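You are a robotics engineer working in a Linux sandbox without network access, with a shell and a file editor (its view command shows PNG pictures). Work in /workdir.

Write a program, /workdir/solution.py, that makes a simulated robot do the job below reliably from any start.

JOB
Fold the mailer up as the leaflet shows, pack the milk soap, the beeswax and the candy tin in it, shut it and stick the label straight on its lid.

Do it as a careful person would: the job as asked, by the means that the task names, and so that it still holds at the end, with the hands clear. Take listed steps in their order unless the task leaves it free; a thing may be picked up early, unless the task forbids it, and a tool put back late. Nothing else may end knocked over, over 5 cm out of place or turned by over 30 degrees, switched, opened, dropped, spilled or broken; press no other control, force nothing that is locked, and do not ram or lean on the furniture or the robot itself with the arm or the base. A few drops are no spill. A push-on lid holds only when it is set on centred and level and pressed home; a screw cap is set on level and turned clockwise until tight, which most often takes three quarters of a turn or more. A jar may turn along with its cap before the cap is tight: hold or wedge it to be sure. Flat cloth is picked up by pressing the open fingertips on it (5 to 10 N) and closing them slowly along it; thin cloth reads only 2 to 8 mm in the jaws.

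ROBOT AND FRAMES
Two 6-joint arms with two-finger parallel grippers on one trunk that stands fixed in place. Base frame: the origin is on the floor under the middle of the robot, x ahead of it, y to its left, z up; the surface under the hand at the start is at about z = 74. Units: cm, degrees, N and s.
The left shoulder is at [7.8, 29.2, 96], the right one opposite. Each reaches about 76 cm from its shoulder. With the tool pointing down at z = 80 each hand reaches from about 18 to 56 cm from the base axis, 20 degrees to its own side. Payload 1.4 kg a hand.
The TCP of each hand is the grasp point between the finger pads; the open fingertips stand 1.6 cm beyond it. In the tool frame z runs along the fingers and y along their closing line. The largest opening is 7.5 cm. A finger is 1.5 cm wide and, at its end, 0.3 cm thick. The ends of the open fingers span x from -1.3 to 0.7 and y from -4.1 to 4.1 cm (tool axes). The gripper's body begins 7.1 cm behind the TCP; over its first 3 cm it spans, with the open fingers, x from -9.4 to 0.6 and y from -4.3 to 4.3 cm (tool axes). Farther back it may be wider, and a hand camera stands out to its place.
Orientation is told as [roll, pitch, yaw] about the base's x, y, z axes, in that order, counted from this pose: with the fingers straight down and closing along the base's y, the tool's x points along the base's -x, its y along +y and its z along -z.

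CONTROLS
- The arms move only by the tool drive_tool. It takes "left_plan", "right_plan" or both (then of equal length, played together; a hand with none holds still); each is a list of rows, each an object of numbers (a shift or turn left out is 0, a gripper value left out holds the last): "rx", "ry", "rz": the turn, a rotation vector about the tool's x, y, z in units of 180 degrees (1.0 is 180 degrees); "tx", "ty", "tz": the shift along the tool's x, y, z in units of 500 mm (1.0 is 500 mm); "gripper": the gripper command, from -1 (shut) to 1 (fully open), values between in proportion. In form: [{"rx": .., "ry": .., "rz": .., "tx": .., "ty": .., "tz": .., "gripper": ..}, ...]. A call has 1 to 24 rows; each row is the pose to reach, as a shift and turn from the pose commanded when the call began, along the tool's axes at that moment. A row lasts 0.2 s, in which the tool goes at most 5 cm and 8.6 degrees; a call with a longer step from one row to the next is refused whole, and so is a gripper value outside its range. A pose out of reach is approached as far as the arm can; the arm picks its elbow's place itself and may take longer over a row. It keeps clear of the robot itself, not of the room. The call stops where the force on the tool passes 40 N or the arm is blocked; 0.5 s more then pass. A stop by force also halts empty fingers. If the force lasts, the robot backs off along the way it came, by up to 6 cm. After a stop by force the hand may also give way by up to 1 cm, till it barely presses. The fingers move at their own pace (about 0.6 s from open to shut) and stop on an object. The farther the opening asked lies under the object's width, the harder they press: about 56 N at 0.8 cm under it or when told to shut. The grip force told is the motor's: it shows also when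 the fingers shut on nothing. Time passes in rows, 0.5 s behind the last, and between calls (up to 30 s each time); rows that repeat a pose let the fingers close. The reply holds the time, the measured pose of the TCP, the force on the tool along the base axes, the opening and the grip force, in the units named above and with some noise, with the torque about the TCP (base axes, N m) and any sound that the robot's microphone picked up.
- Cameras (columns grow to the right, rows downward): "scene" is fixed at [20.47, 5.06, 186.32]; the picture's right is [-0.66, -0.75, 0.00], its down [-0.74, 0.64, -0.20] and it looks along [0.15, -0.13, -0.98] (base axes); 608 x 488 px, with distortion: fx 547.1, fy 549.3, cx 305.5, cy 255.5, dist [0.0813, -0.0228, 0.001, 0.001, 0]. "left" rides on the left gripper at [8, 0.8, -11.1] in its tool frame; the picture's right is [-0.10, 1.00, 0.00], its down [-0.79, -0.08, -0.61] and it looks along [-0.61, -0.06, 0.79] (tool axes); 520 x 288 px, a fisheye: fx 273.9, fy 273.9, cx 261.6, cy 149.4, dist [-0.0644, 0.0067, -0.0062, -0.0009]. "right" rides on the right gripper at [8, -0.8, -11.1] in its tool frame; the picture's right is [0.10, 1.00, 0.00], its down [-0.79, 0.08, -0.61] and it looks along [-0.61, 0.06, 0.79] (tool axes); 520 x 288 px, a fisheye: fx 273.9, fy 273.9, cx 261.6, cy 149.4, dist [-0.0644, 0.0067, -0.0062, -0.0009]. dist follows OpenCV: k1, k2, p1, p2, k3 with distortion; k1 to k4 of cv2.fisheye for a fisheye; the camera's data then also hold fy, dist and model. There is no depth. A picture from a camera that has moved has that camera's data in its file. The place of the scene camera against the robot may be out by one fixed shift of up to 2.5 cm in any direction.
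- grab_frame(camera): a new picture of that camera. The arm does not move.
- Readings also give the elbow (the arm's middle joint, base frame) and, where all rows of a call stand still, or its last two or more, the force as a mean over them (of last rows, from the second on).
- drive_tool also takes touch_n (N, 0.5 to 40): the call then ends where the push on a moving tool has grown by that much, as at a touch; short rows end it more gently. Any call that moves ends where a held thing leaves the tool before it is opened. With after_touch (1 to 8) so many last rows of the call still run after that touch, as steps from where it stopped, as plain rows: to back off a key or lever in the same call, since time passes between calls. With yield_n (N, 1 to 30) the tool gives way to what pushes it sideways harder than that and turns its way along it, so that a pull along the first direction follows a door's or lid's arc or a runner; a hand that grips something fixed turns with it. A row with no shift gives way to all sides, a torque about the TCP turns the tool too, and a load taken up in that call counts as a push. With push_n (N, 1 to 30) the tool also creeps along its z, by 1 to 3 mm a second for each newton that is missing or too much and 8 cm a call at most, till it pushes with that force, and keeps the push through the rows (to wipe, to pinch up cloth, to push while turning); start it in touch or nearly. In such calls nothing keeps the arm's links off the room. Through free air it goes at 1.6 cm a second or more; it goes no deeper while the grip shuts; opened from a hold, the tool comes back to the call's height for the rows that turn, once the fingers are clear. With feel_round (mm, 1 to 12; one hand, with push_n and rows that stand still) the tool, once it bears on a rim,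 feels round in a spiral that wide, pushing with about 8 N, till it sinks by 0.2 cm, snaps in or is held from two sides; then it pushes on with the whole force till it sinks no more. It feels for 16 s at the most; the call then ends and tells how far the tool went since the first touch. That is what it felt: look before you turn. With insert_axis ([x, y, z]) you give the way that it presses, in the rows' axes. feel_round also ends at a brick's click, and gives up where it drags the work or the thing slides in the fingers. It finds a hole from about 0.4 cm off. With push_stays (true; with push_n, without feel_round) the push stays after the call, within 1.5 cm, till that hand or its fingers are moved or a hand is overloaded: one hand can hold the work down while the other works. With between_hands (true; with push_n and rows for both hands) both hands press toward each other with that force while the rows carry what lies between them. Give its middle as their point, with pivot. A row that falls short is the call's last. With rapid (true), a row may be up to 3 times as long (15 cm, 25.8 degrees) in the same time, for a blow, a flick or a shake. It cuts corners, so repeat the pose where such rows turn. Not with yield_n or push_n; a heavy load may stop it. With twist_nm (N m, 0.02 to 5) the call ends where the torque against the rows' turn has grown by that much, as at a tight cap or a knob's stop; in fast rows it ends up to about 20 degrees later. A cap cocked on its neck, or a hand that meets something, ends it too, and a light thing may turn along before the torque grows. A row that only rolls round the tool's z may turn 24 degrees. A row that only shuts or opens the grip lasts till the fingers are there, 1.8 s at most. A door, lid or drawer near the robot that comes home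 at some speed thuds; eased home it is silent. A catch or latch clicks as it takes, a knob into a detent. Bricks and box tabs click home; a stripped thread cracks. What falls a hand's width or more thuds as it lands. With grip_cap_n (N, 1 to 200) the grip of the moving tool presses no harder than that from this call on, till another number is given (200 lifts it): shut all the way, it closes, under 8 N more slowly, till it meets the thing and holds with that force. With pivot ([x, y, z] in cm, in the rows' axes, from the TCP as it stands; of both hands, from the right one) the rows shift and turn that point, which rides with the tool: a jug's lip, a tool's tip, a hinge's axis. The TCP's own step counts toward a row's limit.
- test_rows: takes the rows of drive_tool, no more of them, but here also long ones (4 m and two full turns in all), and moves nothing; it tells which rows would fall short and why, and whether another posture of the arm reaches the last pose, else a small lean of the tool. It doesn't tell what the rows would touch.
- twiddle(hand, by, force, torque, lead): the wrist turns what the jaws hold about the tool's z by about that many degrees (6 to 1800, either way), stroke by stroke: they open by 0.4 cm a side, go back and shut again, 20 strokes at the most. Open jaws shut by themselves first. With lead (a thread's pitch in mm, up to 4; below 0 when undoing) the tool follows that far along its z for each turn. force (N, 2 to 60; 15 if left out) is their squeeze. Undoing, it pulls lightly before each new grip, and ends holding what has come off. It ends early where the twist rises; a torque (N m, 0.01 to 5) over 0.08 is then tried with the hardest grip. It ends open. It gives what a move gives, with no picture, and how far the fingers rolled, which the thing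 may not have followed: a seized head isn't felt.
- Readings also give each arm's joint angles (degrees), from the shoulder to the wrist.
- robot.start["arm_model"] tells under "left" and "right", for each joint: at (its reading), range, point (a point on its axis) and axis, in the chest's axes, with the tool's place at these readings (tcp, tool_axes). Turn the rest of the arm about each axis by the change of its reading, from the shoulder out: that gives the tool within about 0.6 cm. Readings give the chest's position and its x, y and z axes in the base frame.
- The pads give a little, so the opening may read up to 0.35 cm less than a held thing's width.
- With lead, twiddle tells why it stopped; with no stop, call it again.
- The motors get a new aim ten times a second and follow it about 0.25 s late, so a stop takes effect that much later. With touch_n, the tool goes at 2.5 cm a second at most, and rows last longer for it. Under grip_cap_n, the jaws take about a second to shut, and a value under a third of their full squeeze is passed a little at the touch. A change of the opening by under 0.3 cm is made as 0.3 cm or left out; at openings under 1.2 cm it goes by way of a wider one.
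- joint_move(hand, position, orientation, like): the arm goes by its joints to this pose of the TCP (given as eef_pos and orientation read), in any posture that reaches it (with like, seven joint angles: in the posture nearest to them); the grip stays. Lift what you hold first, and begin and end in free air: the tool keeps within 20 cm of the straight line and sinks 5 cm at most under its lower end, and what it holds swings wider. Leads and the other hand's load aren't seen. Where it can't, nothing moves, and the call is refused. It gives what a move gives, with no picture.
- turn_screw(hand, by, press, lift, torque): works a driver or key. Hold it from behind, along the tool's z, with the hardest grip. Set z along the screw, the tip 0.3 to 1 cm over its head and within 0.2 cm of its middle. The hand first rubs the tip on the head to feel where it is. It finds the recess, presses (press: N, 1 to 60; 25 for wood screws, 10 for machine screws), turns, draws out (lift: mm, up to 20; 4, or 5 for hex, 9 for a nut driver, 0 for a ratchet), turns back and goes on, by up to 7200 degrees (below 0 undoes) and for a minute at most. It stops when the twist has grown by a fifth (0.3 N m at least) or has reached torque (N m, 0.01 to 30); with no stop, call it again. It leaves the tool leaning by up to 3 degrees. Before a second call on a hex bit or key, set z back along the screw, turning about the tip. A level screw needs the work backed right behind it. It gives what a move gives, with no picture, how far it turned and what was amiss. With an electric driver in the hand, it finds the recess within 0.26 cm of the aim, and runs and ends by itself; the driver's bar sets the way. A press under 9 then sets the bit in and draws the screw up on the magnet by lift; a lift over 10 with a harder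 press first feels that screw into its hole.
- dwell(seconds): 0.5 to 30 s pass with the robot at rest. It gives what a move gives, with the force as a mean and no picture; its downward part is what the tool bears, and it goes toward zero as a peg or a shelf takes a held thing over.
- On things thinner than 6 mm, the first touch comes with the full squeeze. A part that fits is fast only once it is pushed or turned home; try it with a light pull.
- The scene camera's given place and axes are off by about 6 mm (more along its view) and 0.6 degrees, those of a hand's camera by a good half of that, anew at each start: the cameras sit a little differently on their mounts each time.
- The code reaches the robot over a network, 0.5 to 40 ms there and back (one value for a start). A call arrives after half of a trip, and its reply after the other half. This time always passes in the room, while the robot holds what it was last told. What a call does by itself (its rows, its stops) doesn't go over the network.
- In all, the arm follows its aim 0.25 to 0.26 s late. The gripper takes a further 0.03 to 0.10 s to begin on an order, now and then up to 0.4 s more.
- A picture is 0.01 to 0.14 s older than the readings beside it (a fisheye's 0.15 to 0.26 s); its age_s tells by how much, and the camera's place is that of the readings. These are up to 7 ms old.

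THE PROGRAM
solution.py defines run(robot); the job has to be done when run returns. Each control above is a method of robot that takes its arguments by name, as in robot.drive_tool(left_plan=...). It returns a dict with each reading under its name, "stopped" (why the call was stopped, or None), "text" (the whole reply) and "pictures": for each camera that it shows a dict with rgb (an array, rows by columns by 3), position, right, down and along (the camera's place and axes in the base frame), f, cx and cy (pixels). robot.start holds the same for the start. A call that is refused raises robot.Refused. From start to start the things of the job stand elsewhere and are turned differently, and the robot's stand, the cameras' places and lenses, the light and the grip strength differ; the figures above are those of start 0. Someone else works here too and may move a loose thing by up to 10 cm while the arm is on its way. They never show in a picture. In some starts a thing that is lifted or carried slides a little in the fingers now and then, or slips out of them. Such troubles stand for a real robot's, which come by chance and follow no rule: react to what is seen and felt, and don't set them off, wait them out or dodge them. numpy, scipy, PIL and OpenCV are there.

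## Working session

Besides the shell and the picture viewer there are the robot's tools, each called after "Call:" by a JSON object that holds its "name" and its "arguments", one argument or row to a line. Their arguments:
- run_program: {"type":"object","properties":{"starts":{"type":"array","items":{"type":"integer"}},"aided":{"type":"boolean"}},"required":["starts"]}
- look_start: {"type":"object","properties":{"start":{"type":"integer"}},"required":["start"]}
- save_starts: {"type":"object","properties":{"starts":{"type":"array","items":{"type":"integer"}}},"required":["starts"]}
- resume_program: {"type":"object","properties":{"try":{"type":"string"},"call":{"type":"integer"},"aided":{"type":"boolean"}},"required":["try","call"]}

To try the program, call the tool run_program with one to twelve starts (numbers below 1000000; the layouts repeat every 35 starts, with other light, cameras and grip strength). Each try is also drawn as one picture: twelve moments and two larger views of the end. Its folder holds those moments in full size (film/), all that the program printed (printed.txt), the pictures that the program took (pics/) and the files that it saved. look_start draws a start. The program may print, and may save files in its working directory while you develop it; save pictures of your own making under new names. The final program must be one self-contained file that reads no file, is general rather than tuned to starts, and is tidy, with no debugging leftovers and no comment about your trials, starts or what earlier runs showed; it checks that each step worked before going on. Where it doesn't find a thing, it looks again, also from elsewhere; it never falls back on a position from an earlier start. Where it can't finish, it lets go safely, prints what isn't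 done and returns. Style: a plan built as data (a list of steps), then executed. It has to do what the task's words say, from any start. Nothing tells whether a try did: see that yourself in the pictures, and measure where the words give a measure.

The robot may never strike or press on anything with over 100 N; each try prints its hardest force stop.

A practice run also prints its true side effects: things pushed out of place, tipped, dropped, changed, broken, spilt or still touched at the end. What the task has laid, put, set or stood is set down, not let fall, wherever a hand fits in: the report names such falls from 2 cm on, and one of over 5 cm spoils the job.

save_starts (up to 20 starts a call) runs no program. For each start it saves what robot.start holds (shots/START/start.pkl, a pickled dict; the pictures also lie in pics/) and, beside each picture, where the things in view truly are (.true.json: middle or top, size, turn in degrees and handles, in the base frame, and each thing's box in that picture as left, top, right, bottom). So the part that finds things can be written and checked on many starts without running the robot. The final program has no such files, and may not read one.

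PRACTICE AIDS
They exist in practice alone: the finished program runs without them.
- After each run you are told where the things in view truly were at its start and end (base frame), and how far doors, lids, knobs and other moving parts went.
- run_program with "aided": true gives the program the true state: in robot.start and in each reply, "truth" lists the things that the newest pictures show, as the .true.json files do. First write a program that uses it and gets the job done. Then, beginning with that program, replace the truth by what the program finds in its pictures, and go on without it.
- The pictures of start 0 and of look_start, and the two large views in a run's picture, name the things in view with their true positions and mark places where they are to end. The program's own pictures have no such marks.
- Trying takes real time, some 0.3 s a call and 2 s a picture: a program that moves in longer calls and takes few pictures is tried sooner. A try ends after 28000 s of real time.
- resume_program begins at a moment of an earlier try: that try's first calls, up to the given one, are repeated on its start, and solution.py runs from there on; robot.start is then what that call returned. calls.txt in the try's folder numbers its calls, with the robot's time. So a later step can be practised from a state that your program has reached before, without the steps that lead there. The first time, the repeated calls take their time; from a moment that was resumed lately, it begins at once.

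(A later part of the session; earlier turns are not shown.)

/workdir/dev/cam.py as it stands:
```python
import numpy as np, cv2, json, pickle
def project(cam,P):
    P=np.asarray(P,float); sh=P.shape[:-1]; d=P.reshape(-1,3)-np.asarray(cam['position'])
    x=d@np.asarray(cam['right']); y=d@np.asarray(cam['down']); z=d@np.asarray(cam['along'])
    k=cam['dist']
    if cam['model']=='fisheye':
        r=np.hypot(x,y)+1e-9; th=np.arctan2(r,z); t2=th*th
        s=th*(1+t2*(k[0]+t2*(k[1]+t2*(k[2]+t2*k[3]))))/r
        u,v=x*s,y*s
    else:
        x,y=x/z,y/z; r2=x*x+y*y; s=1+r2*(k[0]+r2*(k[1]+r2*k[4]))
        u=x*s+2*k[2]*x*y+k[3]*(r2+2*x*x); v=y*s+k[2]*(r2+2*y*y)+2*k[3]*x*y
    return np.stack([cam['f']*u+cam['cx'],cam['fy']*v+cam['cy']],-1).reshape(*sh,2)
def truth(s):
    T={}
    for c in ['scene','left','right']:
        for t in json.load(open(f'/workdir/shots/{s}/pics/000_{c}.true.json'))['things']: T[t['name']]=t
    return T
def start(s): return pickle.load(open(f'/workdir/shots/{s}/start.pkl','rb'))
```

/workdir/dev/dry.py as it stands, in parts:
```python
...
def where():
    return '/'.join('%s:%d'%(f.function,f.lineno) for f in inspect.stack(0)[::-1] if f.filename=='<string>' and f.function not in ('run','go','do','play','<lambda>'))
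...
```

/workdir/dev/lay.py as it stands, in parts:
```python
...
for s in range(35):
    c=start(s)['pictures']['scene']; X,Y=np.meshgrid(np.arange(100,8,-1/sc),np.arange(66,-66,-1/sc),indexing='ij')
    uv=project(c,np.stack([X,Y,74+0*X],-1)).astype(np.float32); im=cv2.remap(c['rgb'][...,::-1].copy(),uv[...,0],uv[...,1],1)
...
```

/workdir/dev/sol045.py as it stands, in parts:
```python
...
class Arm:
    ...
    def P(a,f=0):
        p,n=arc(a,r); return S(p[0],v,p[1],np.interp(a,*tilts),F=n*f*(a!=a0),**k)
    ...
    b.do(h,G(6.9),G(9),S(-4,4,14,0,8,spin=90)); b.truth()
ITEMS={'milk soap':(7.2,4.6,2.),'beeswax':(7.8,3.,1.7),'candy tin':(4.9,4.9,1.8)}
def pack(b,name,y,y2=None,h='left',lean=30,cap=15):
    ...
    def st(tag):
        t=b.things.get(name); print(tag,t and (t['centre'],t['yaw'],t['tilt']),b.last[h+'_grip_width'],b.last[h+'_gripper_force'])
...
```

View /workdir/dev/v.jpg

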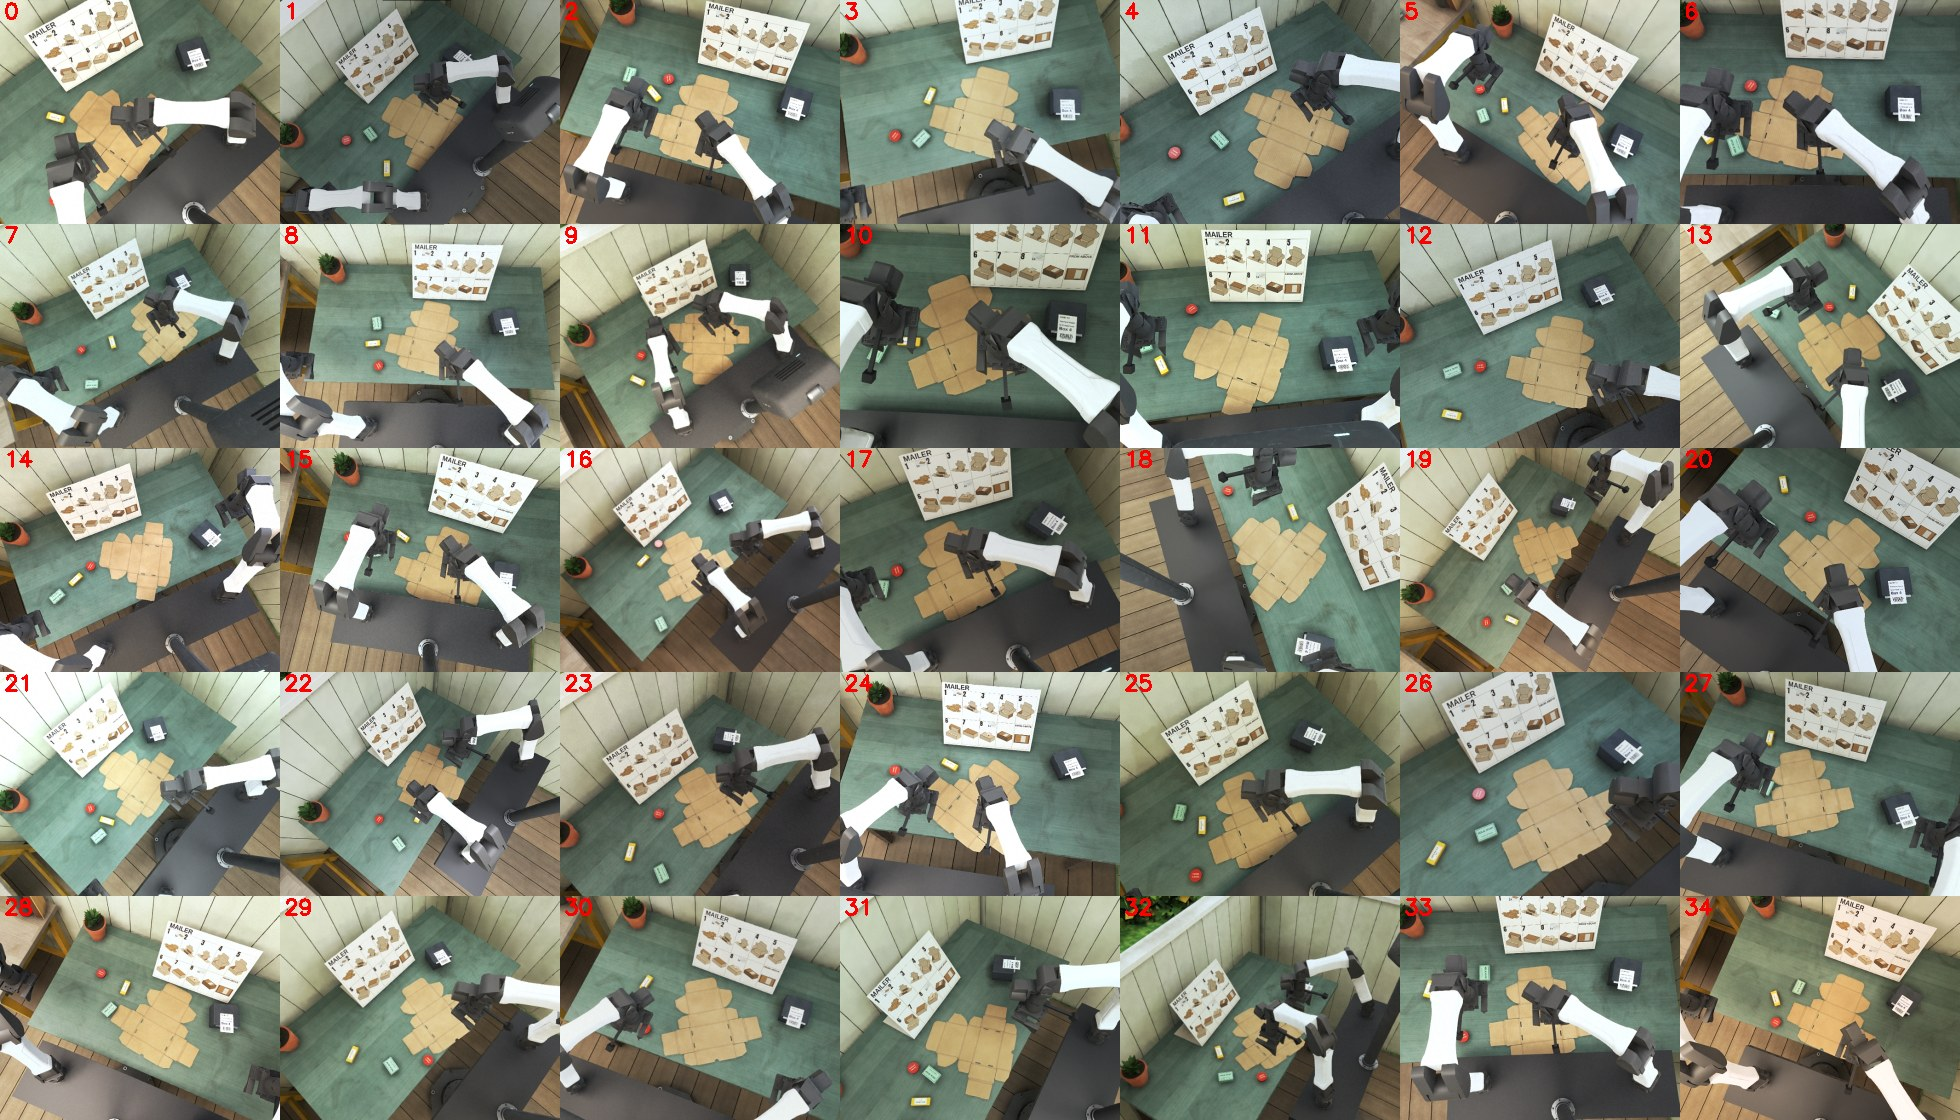

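```bash
cd /workdir/dev; cat > t6.py <<'E'
from cam import *
ims=[]; X,Y=np.meshgrid(np.arange(110,-10,-.5),np.arange(95,-95,-.5),indexing='ij')
for s in range(35):
    c=start(s)['pictures']['scene']; uv=project(c,np.stack([X,Y,X*0+74],-1)).astype(np.float32)
    o=cv2.remap(c['rgb'],uv[...,0],uv[...,1],1); f=o.astype(float); g=((f[...,1]-f[...,0])/(f[...,1]+5)>.07)&(f[...,1]>30)&(f[...,1]>f[...,2])
    g=cv2.morphologyEx(g.astype(np.uint8),cv2.MORPH_OPEN,np.ones((5,5))); n,l,st,_=cv2.connectedComponentsWithStats(g); g=np.isin(l,np.where(st[:,4]>1500)[0][1:])
    print(s,np.round(c['position']),'x',X[g].min(),X[g].max(),'y',Y[g].min(),Y[g].max(),truth(s)['label']['centre'][2],truth(s)['mailer']['centre'][2])
    o=o[...,::-1].copy()
    for v in range(0,101,20): cv2.line(o,(0,220-2*v),(6,220-2*v),(0,255,255))
    cv2.circle(o,(190,220),3,(0,0,255),-1); cv2.putText(o,str(s),(8,18),0,.6,(0,0,255),2); ims.append(o)
cv2.imwrite('v.jpg',np.vstack([np.hstack([ims[k] for k in r]) for r in ((0,1,7,9,12),(13,15,16,19,22),(24,28,29,32,34))]),[1,88])
E
python3 t6.py
```

```text
0 [ 20.   5. 186.] x 20.5 91.0 y -70.5 60.0 81.5 74.1
1 [  3.  35. 214.] x 15.0 85.5 y -70.5 60.0 81.5 74.1
2 [ 11.  -2. 212.] x 26.5 98.0 y -57.5 69.5 81.5 74.1
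3 [ 32.   7. 184.] x 30.0 101.0 y -66.5 65.5 81.5 74.1
4 [ 16.  25. 177.] x 18.0 87.5 y -65.5 65.5 81.5 74.1
5 [  9.  -5. 174.] x 15.5 83.5 y -59.5 66.5 81.5 74.1
6 [ 18.  -2. 176.] x 20.5 90.0 y -61.5 60.0 81.5 74.1
7 [ 12.  14. 180.] x 19.5 90.0 y -66.5 64.0 81.5 74.1
8 [ 24.   8. 184.] x 25.5 96.5 y -61.0 70.5 81.5 74.1
9 [  3.  22. 211.] x 15.5 87.0 y -72.0 59.5 81.5 74.1
10 [ 14.   1. 173.] x 17.5 86.5 y -48.5 57.5 81.5 74.1
11 [  2.   1. 176.] x 20.5 92.0 y -65.5 53.0 81.5 74.1
12 [ 30.  23. 182.] x 29.0 99.5 y -54.5 76.5 81.5 74.1
13 [ 22.  -3. 179.] x 21.0 92.0 y -55.5 72.0 81.5 74.1
14 [ 17.   7. 185.] x 19.0 89.0 y -65.5 64.5 81.5 74.1
15 [ 18.   7. 181.] x 15.5 85.0 y -63.0 64.5 81.5 74.1
16 [ 18.  48. 213.] x 34.5 104.5 y -55.0 76.0 81.5 74.1
17 [ 14.   6. 185.] x 16.0 86.5 y -62.5 53.0 81.5 74.1
18 [ 19. -24. 182.] x 19.5 91.0 y -57.0 69.0 81.5 74.1
19 [ 27.  29. 183.] x 30.5 100.0 y -61.0 68.5 81.5 74.1
20 [ 23.  -4. 178.] x 25.0 95.0 y -57.5 71.5 81.5 74.1
21 [ 30.  21. 179.] x 30.0 105.5 y -71.0 60.0 81.5 74.1
22 [ 28.  39. 179.] x 25.5 97.0 y -62.0 71.0 81.5 74.1
23 [ 20.  36. 180.] x 20.5 90.5 y -60.0 69.5 81.5 74.1
24 [  4. -18. 210.] x 28.5 99.5 y -74.5 54.5 81.5 74.1
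25 [ 13.  12. 182.] x 14.5 85.5 y -72.0 59.5 81.5 74.1
26 [ 26.  29. 180.] x 35.5 105.5 y -64.5 60.5 81.5 74.1
27 [ 19.  -6. 178.] x 19.5 91.0 y -60.5 69.5 81.5 74.1
28 [ 17.  -2. 182.] x 18.5 89.0 y -63.0 61.0 81.5 74.1
29 [ 27.  18. 180.] x 31.0 102.0 y -76.5 55.5 81.5 74.1
30 [ 12. -22. 215.] x 30.0 100.5 y -76.0 54.0 81.5 74.1
31 [ 27.  29. 182.] x 29.5 99.5 y -75.5 49.5 81.5 74.1
32 [ -2.  99. 214.] x 29.5 100.5 y -58.0 72.0 81.5 74.1
33 [ 16.   8. 185.] x 14.0 84.5 y -55.0 72.0 81.5 74.1Traceback (most recent call last):
  File "/workdir/dev/t6.py", line 7, in <module>
    print(s,np.round(c['position']),'x',X[g].min(),X[g].max(),'y',Y[g].min(),Y[g].max(),truth(s)['label']['centre'][2],truth(s)['mailer']['centre'][2])
                                        ~~~~~~~~^^
    return umr_minimum(a, axis, None, out, keepdims, initial, where)
ValueError: zero-size array to reduction operation minimum which has no identity
```

View /workdir/dev/v.jpg

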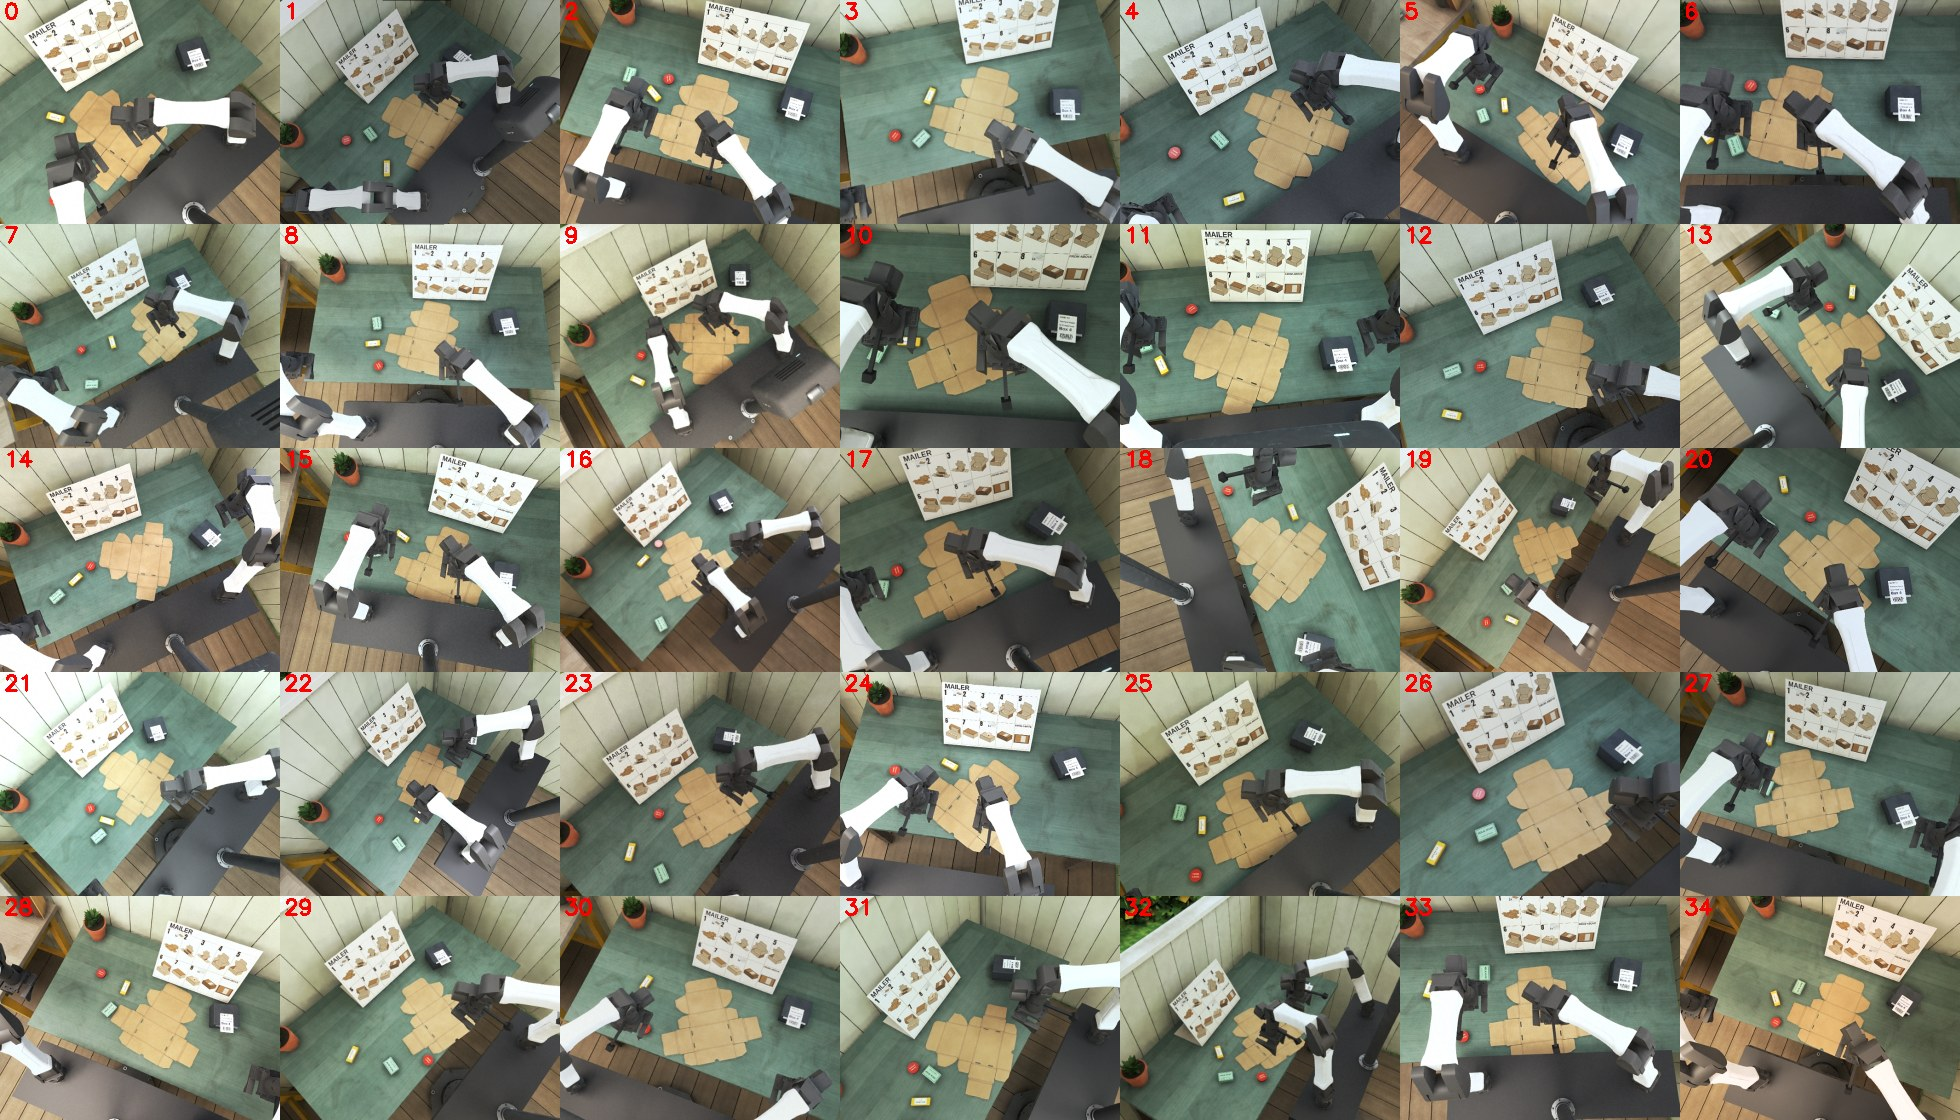

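```bash
cd /workdir/dev; cat > t7.py <<'E'
from cam import *
np.set_printoptions(precision=2,suppress=True,linewidth=200)
X,Y=np.meshgrid(np.arange(110,-10,-.5),np.arange(95,-95,-.5),indexing='ij')
def logc(rgb):
    f=np.log(cv2.GaussianBlur(rgb.astype(np.float32),(0,0),.8)+4); return np.stack([f[...,0]-f[...,1],f[...,2]-f[...,1],f[...,1]],-1)
def tone(f):
    p=f.reshape(-1,3); p=p[(p[:,0]<0)&(p[:,2]>3.4)]; m=np.median(p[p[:,0]<np.percentile(p[:,0],60)],0)
    for _ in range(4): m=np.median(p[(abs(p-m)<[.08,.08,.5]).all(1)],0)
    return m
def ortho(c,im,z=74): uv=project(c,np.stack([X,Y,X*0+z],-1)).astype(np.float32); return cv2.remap(im,uv[...,0],uv[...,1],1)
ims=[]; panels=[]
for s in range(35):
    c=start(s)['pictures']['scene']; f=logc(c['rgb']); m=tone(ortho(c,f)[60:150,90:290]); n=f-m
    print(s,m,end=' |') if s%4<3 else print(s,m)
    panels.append(n); 
    o=ortho(c,c['rgb'])[...,::-1].copy()
    for v in range(0,101,20): cv2.line(o,(0,220-2*v),(6,220-2*v),(0,255,255))
    cv2.circle(o,(190,220),3,(0,0,255),-1); cv2.putText(o,str(s),(8,18),0,.6,(0,0,255),2); ims.append(o)
top=np.vstack([np.hstack([ims[k] for k in r]) for r in ((1,9,13,16,19),(22,24,28,32,34))])
# scatter of normalised colours
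def scat(i,j,lo,hi):
    im=np.zeros((600,633,3),np.uint8)
    for s in range(35):
        c=start(s)['pictures']['scene']; n=panels[s]; T=truth(s); e=ortho(c,n)[50:160,80:300:2].reshape(-1,3)[::23]; P=[(e,(90,90,90))]
        for k,col in (('milk soap',(255,255,0)),('beeswax',(0,255,255)),('candy tin',(0,0,255)),('label',(255,255,255))):
            for t in json.load(open(f'/workdir/shots/{s}/pics/000_scene.true.json'))['things']:
                if t['name']==k: l,u,r,d=t['box']; w,h=(r-l)//3,(d-u)//3; P.append((n[u+h:d-h,l+w:r-w].reshape(-1,3)[::2],col))
        for p,col in P:
            q=((p[:,[i,j]]-lo)/(np.array(hi)-lo)*[633,600]).astype(int); q=q[(q>=0).all(1)&(q<[633,600]).all(1)]; im[599-q[:,1],q[:,0]]=col if col[0]!=90 else (120,160,120)
    for v in np.arange(-1.5,1.6,.25):
        a=int((v-lo[0])/(hi[0]-lo[0])*633); b=599-int((v-lo[1])/(hi[1]-lo[1])*600); cv2.putText(im,'%g'%v,(a,595),0,.35,(255,0,255)); cv2.line(im,(a,580),(a,599),(255,0,255)); cv2.putText(im,'-%g'%v if 0 else '%g'%v,(10,b),0,.35,(255,0,255)); cv2.line(im,(0,b),(8,b),(255,0,255))
    return im
bot=np.hstack([scat(0,1,[-.3,-1.6],[1.6,.5]),scat(0,2,[-.3,-1.6],[1.6,1.2]),scat(1,2,[-1.6,-1.6],[.5,1.2])])
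cv2.imwrite('v.jpg',np.vstack([top[:,:1899],bot]),[1,88])
E
python3 t7.py
```

```text
0 [-0.18 -0.16  4.84] |1 [-0.22 -0.09  4.47] |2 [-0.24 -0.1   4.88] |3 [-0.22 -0.1   4.98]
4 [-0.23 -0.05  4.66] |5 [-0.2  -0.08  4.69] |6 [-0.22 -0.07  4.59] |7 [-0.24 -0.13  4.9 ]
8 [-0.2  -0.11  4.93] |9 [-0.15 -0.18  4.77] |10 [-0.22 -0.17  4.46] |11 [-0.26 -0.12  4.81]
12 [-0.22 -0.09  4.64] |13 [-0.22 -0.14  4.6 ] |14 [-0.2  -0.09  4.93] |15 [-0.19 -0.13  4.8 ]
16 [-0.19 -0.11  4.99] |17 [-0.16 -0.16  4.5 ] |18 [-0.24 -0.14  4.97] |19 [-0.11 -0.18  4.81]
20 [-0.23 -0.1   4.69] |21 [-0.25 -0.09  5.15] |22 [-0.21 -0.09  4.8 ] |23 [-0.16 -0.13  4.62]
24 [-0.19 -0.1   4.96] |25 [-0.19 -0.18  4.55] |26 [-0.25 -0.06  4.82] |27 [-0.23 -0.11  4.68]
28 [-0.13 -0.16  4.96] |29 [-0.21 -0.15  4.98] |30 [-0.2  -0.13  4.92] |31 [-0.19 -0.14  4.75]
32 [-0.22 -0.15  4.71] |33 [-0.2  -0.13  4.71] |34 [-0.07 -0.24  4.69] |Traceback (most recent call last):
  File "/workdir/dev/t7.py", line 33, in <module>
    bot=np.hstack([scat(0,1,[-.3,-1.6],[1.6,.5]),scat(0,2,[-.3,-1.6],[1.6,1.2]),scat(1,2,[-1.6,-1.6],[.5,1.2])])
                   ~~~~^^^^^^^^^^^^^^^^^^^^^^^^^
  File "/workdir/dev/t7.py", line 27, in scat
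    if t['name']==k: l,u,r,d=t['box']; w,h=(r-l)//3,(d-u)//3; P.append((n[u+h:d-h,l+w:r-w].reshape(-1,3)[::2],col))
                             ~^^^^^^^
KeyError: 'box'
```

View /workdir/dev/v.jpg

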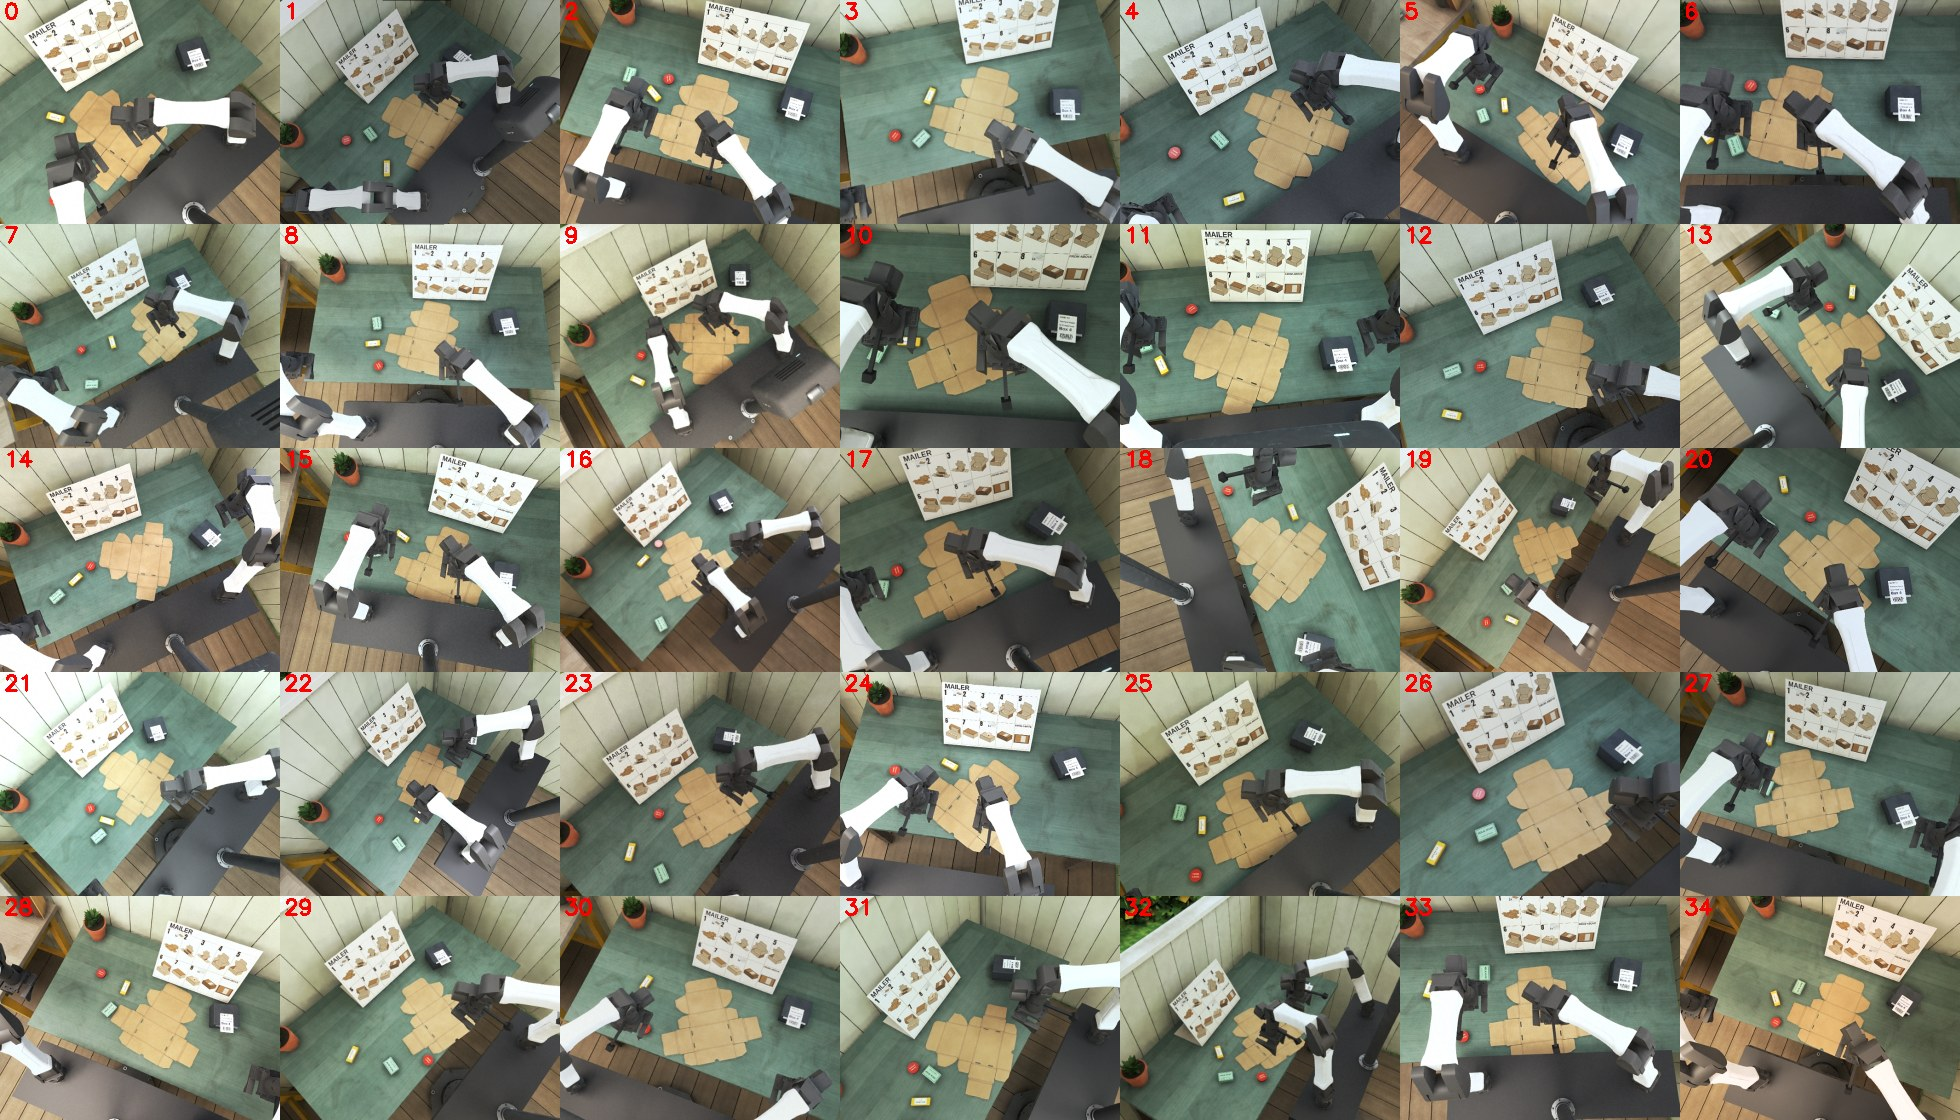

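```bash
cd /workdir/dev; sed -i "s/if t\['name'\]==k:/if t['name']==k and 'box' in t:/; s/^    print(s,m,end.*$//" t7.py; python3 t7.py && echo ok
```

```text
ok
```

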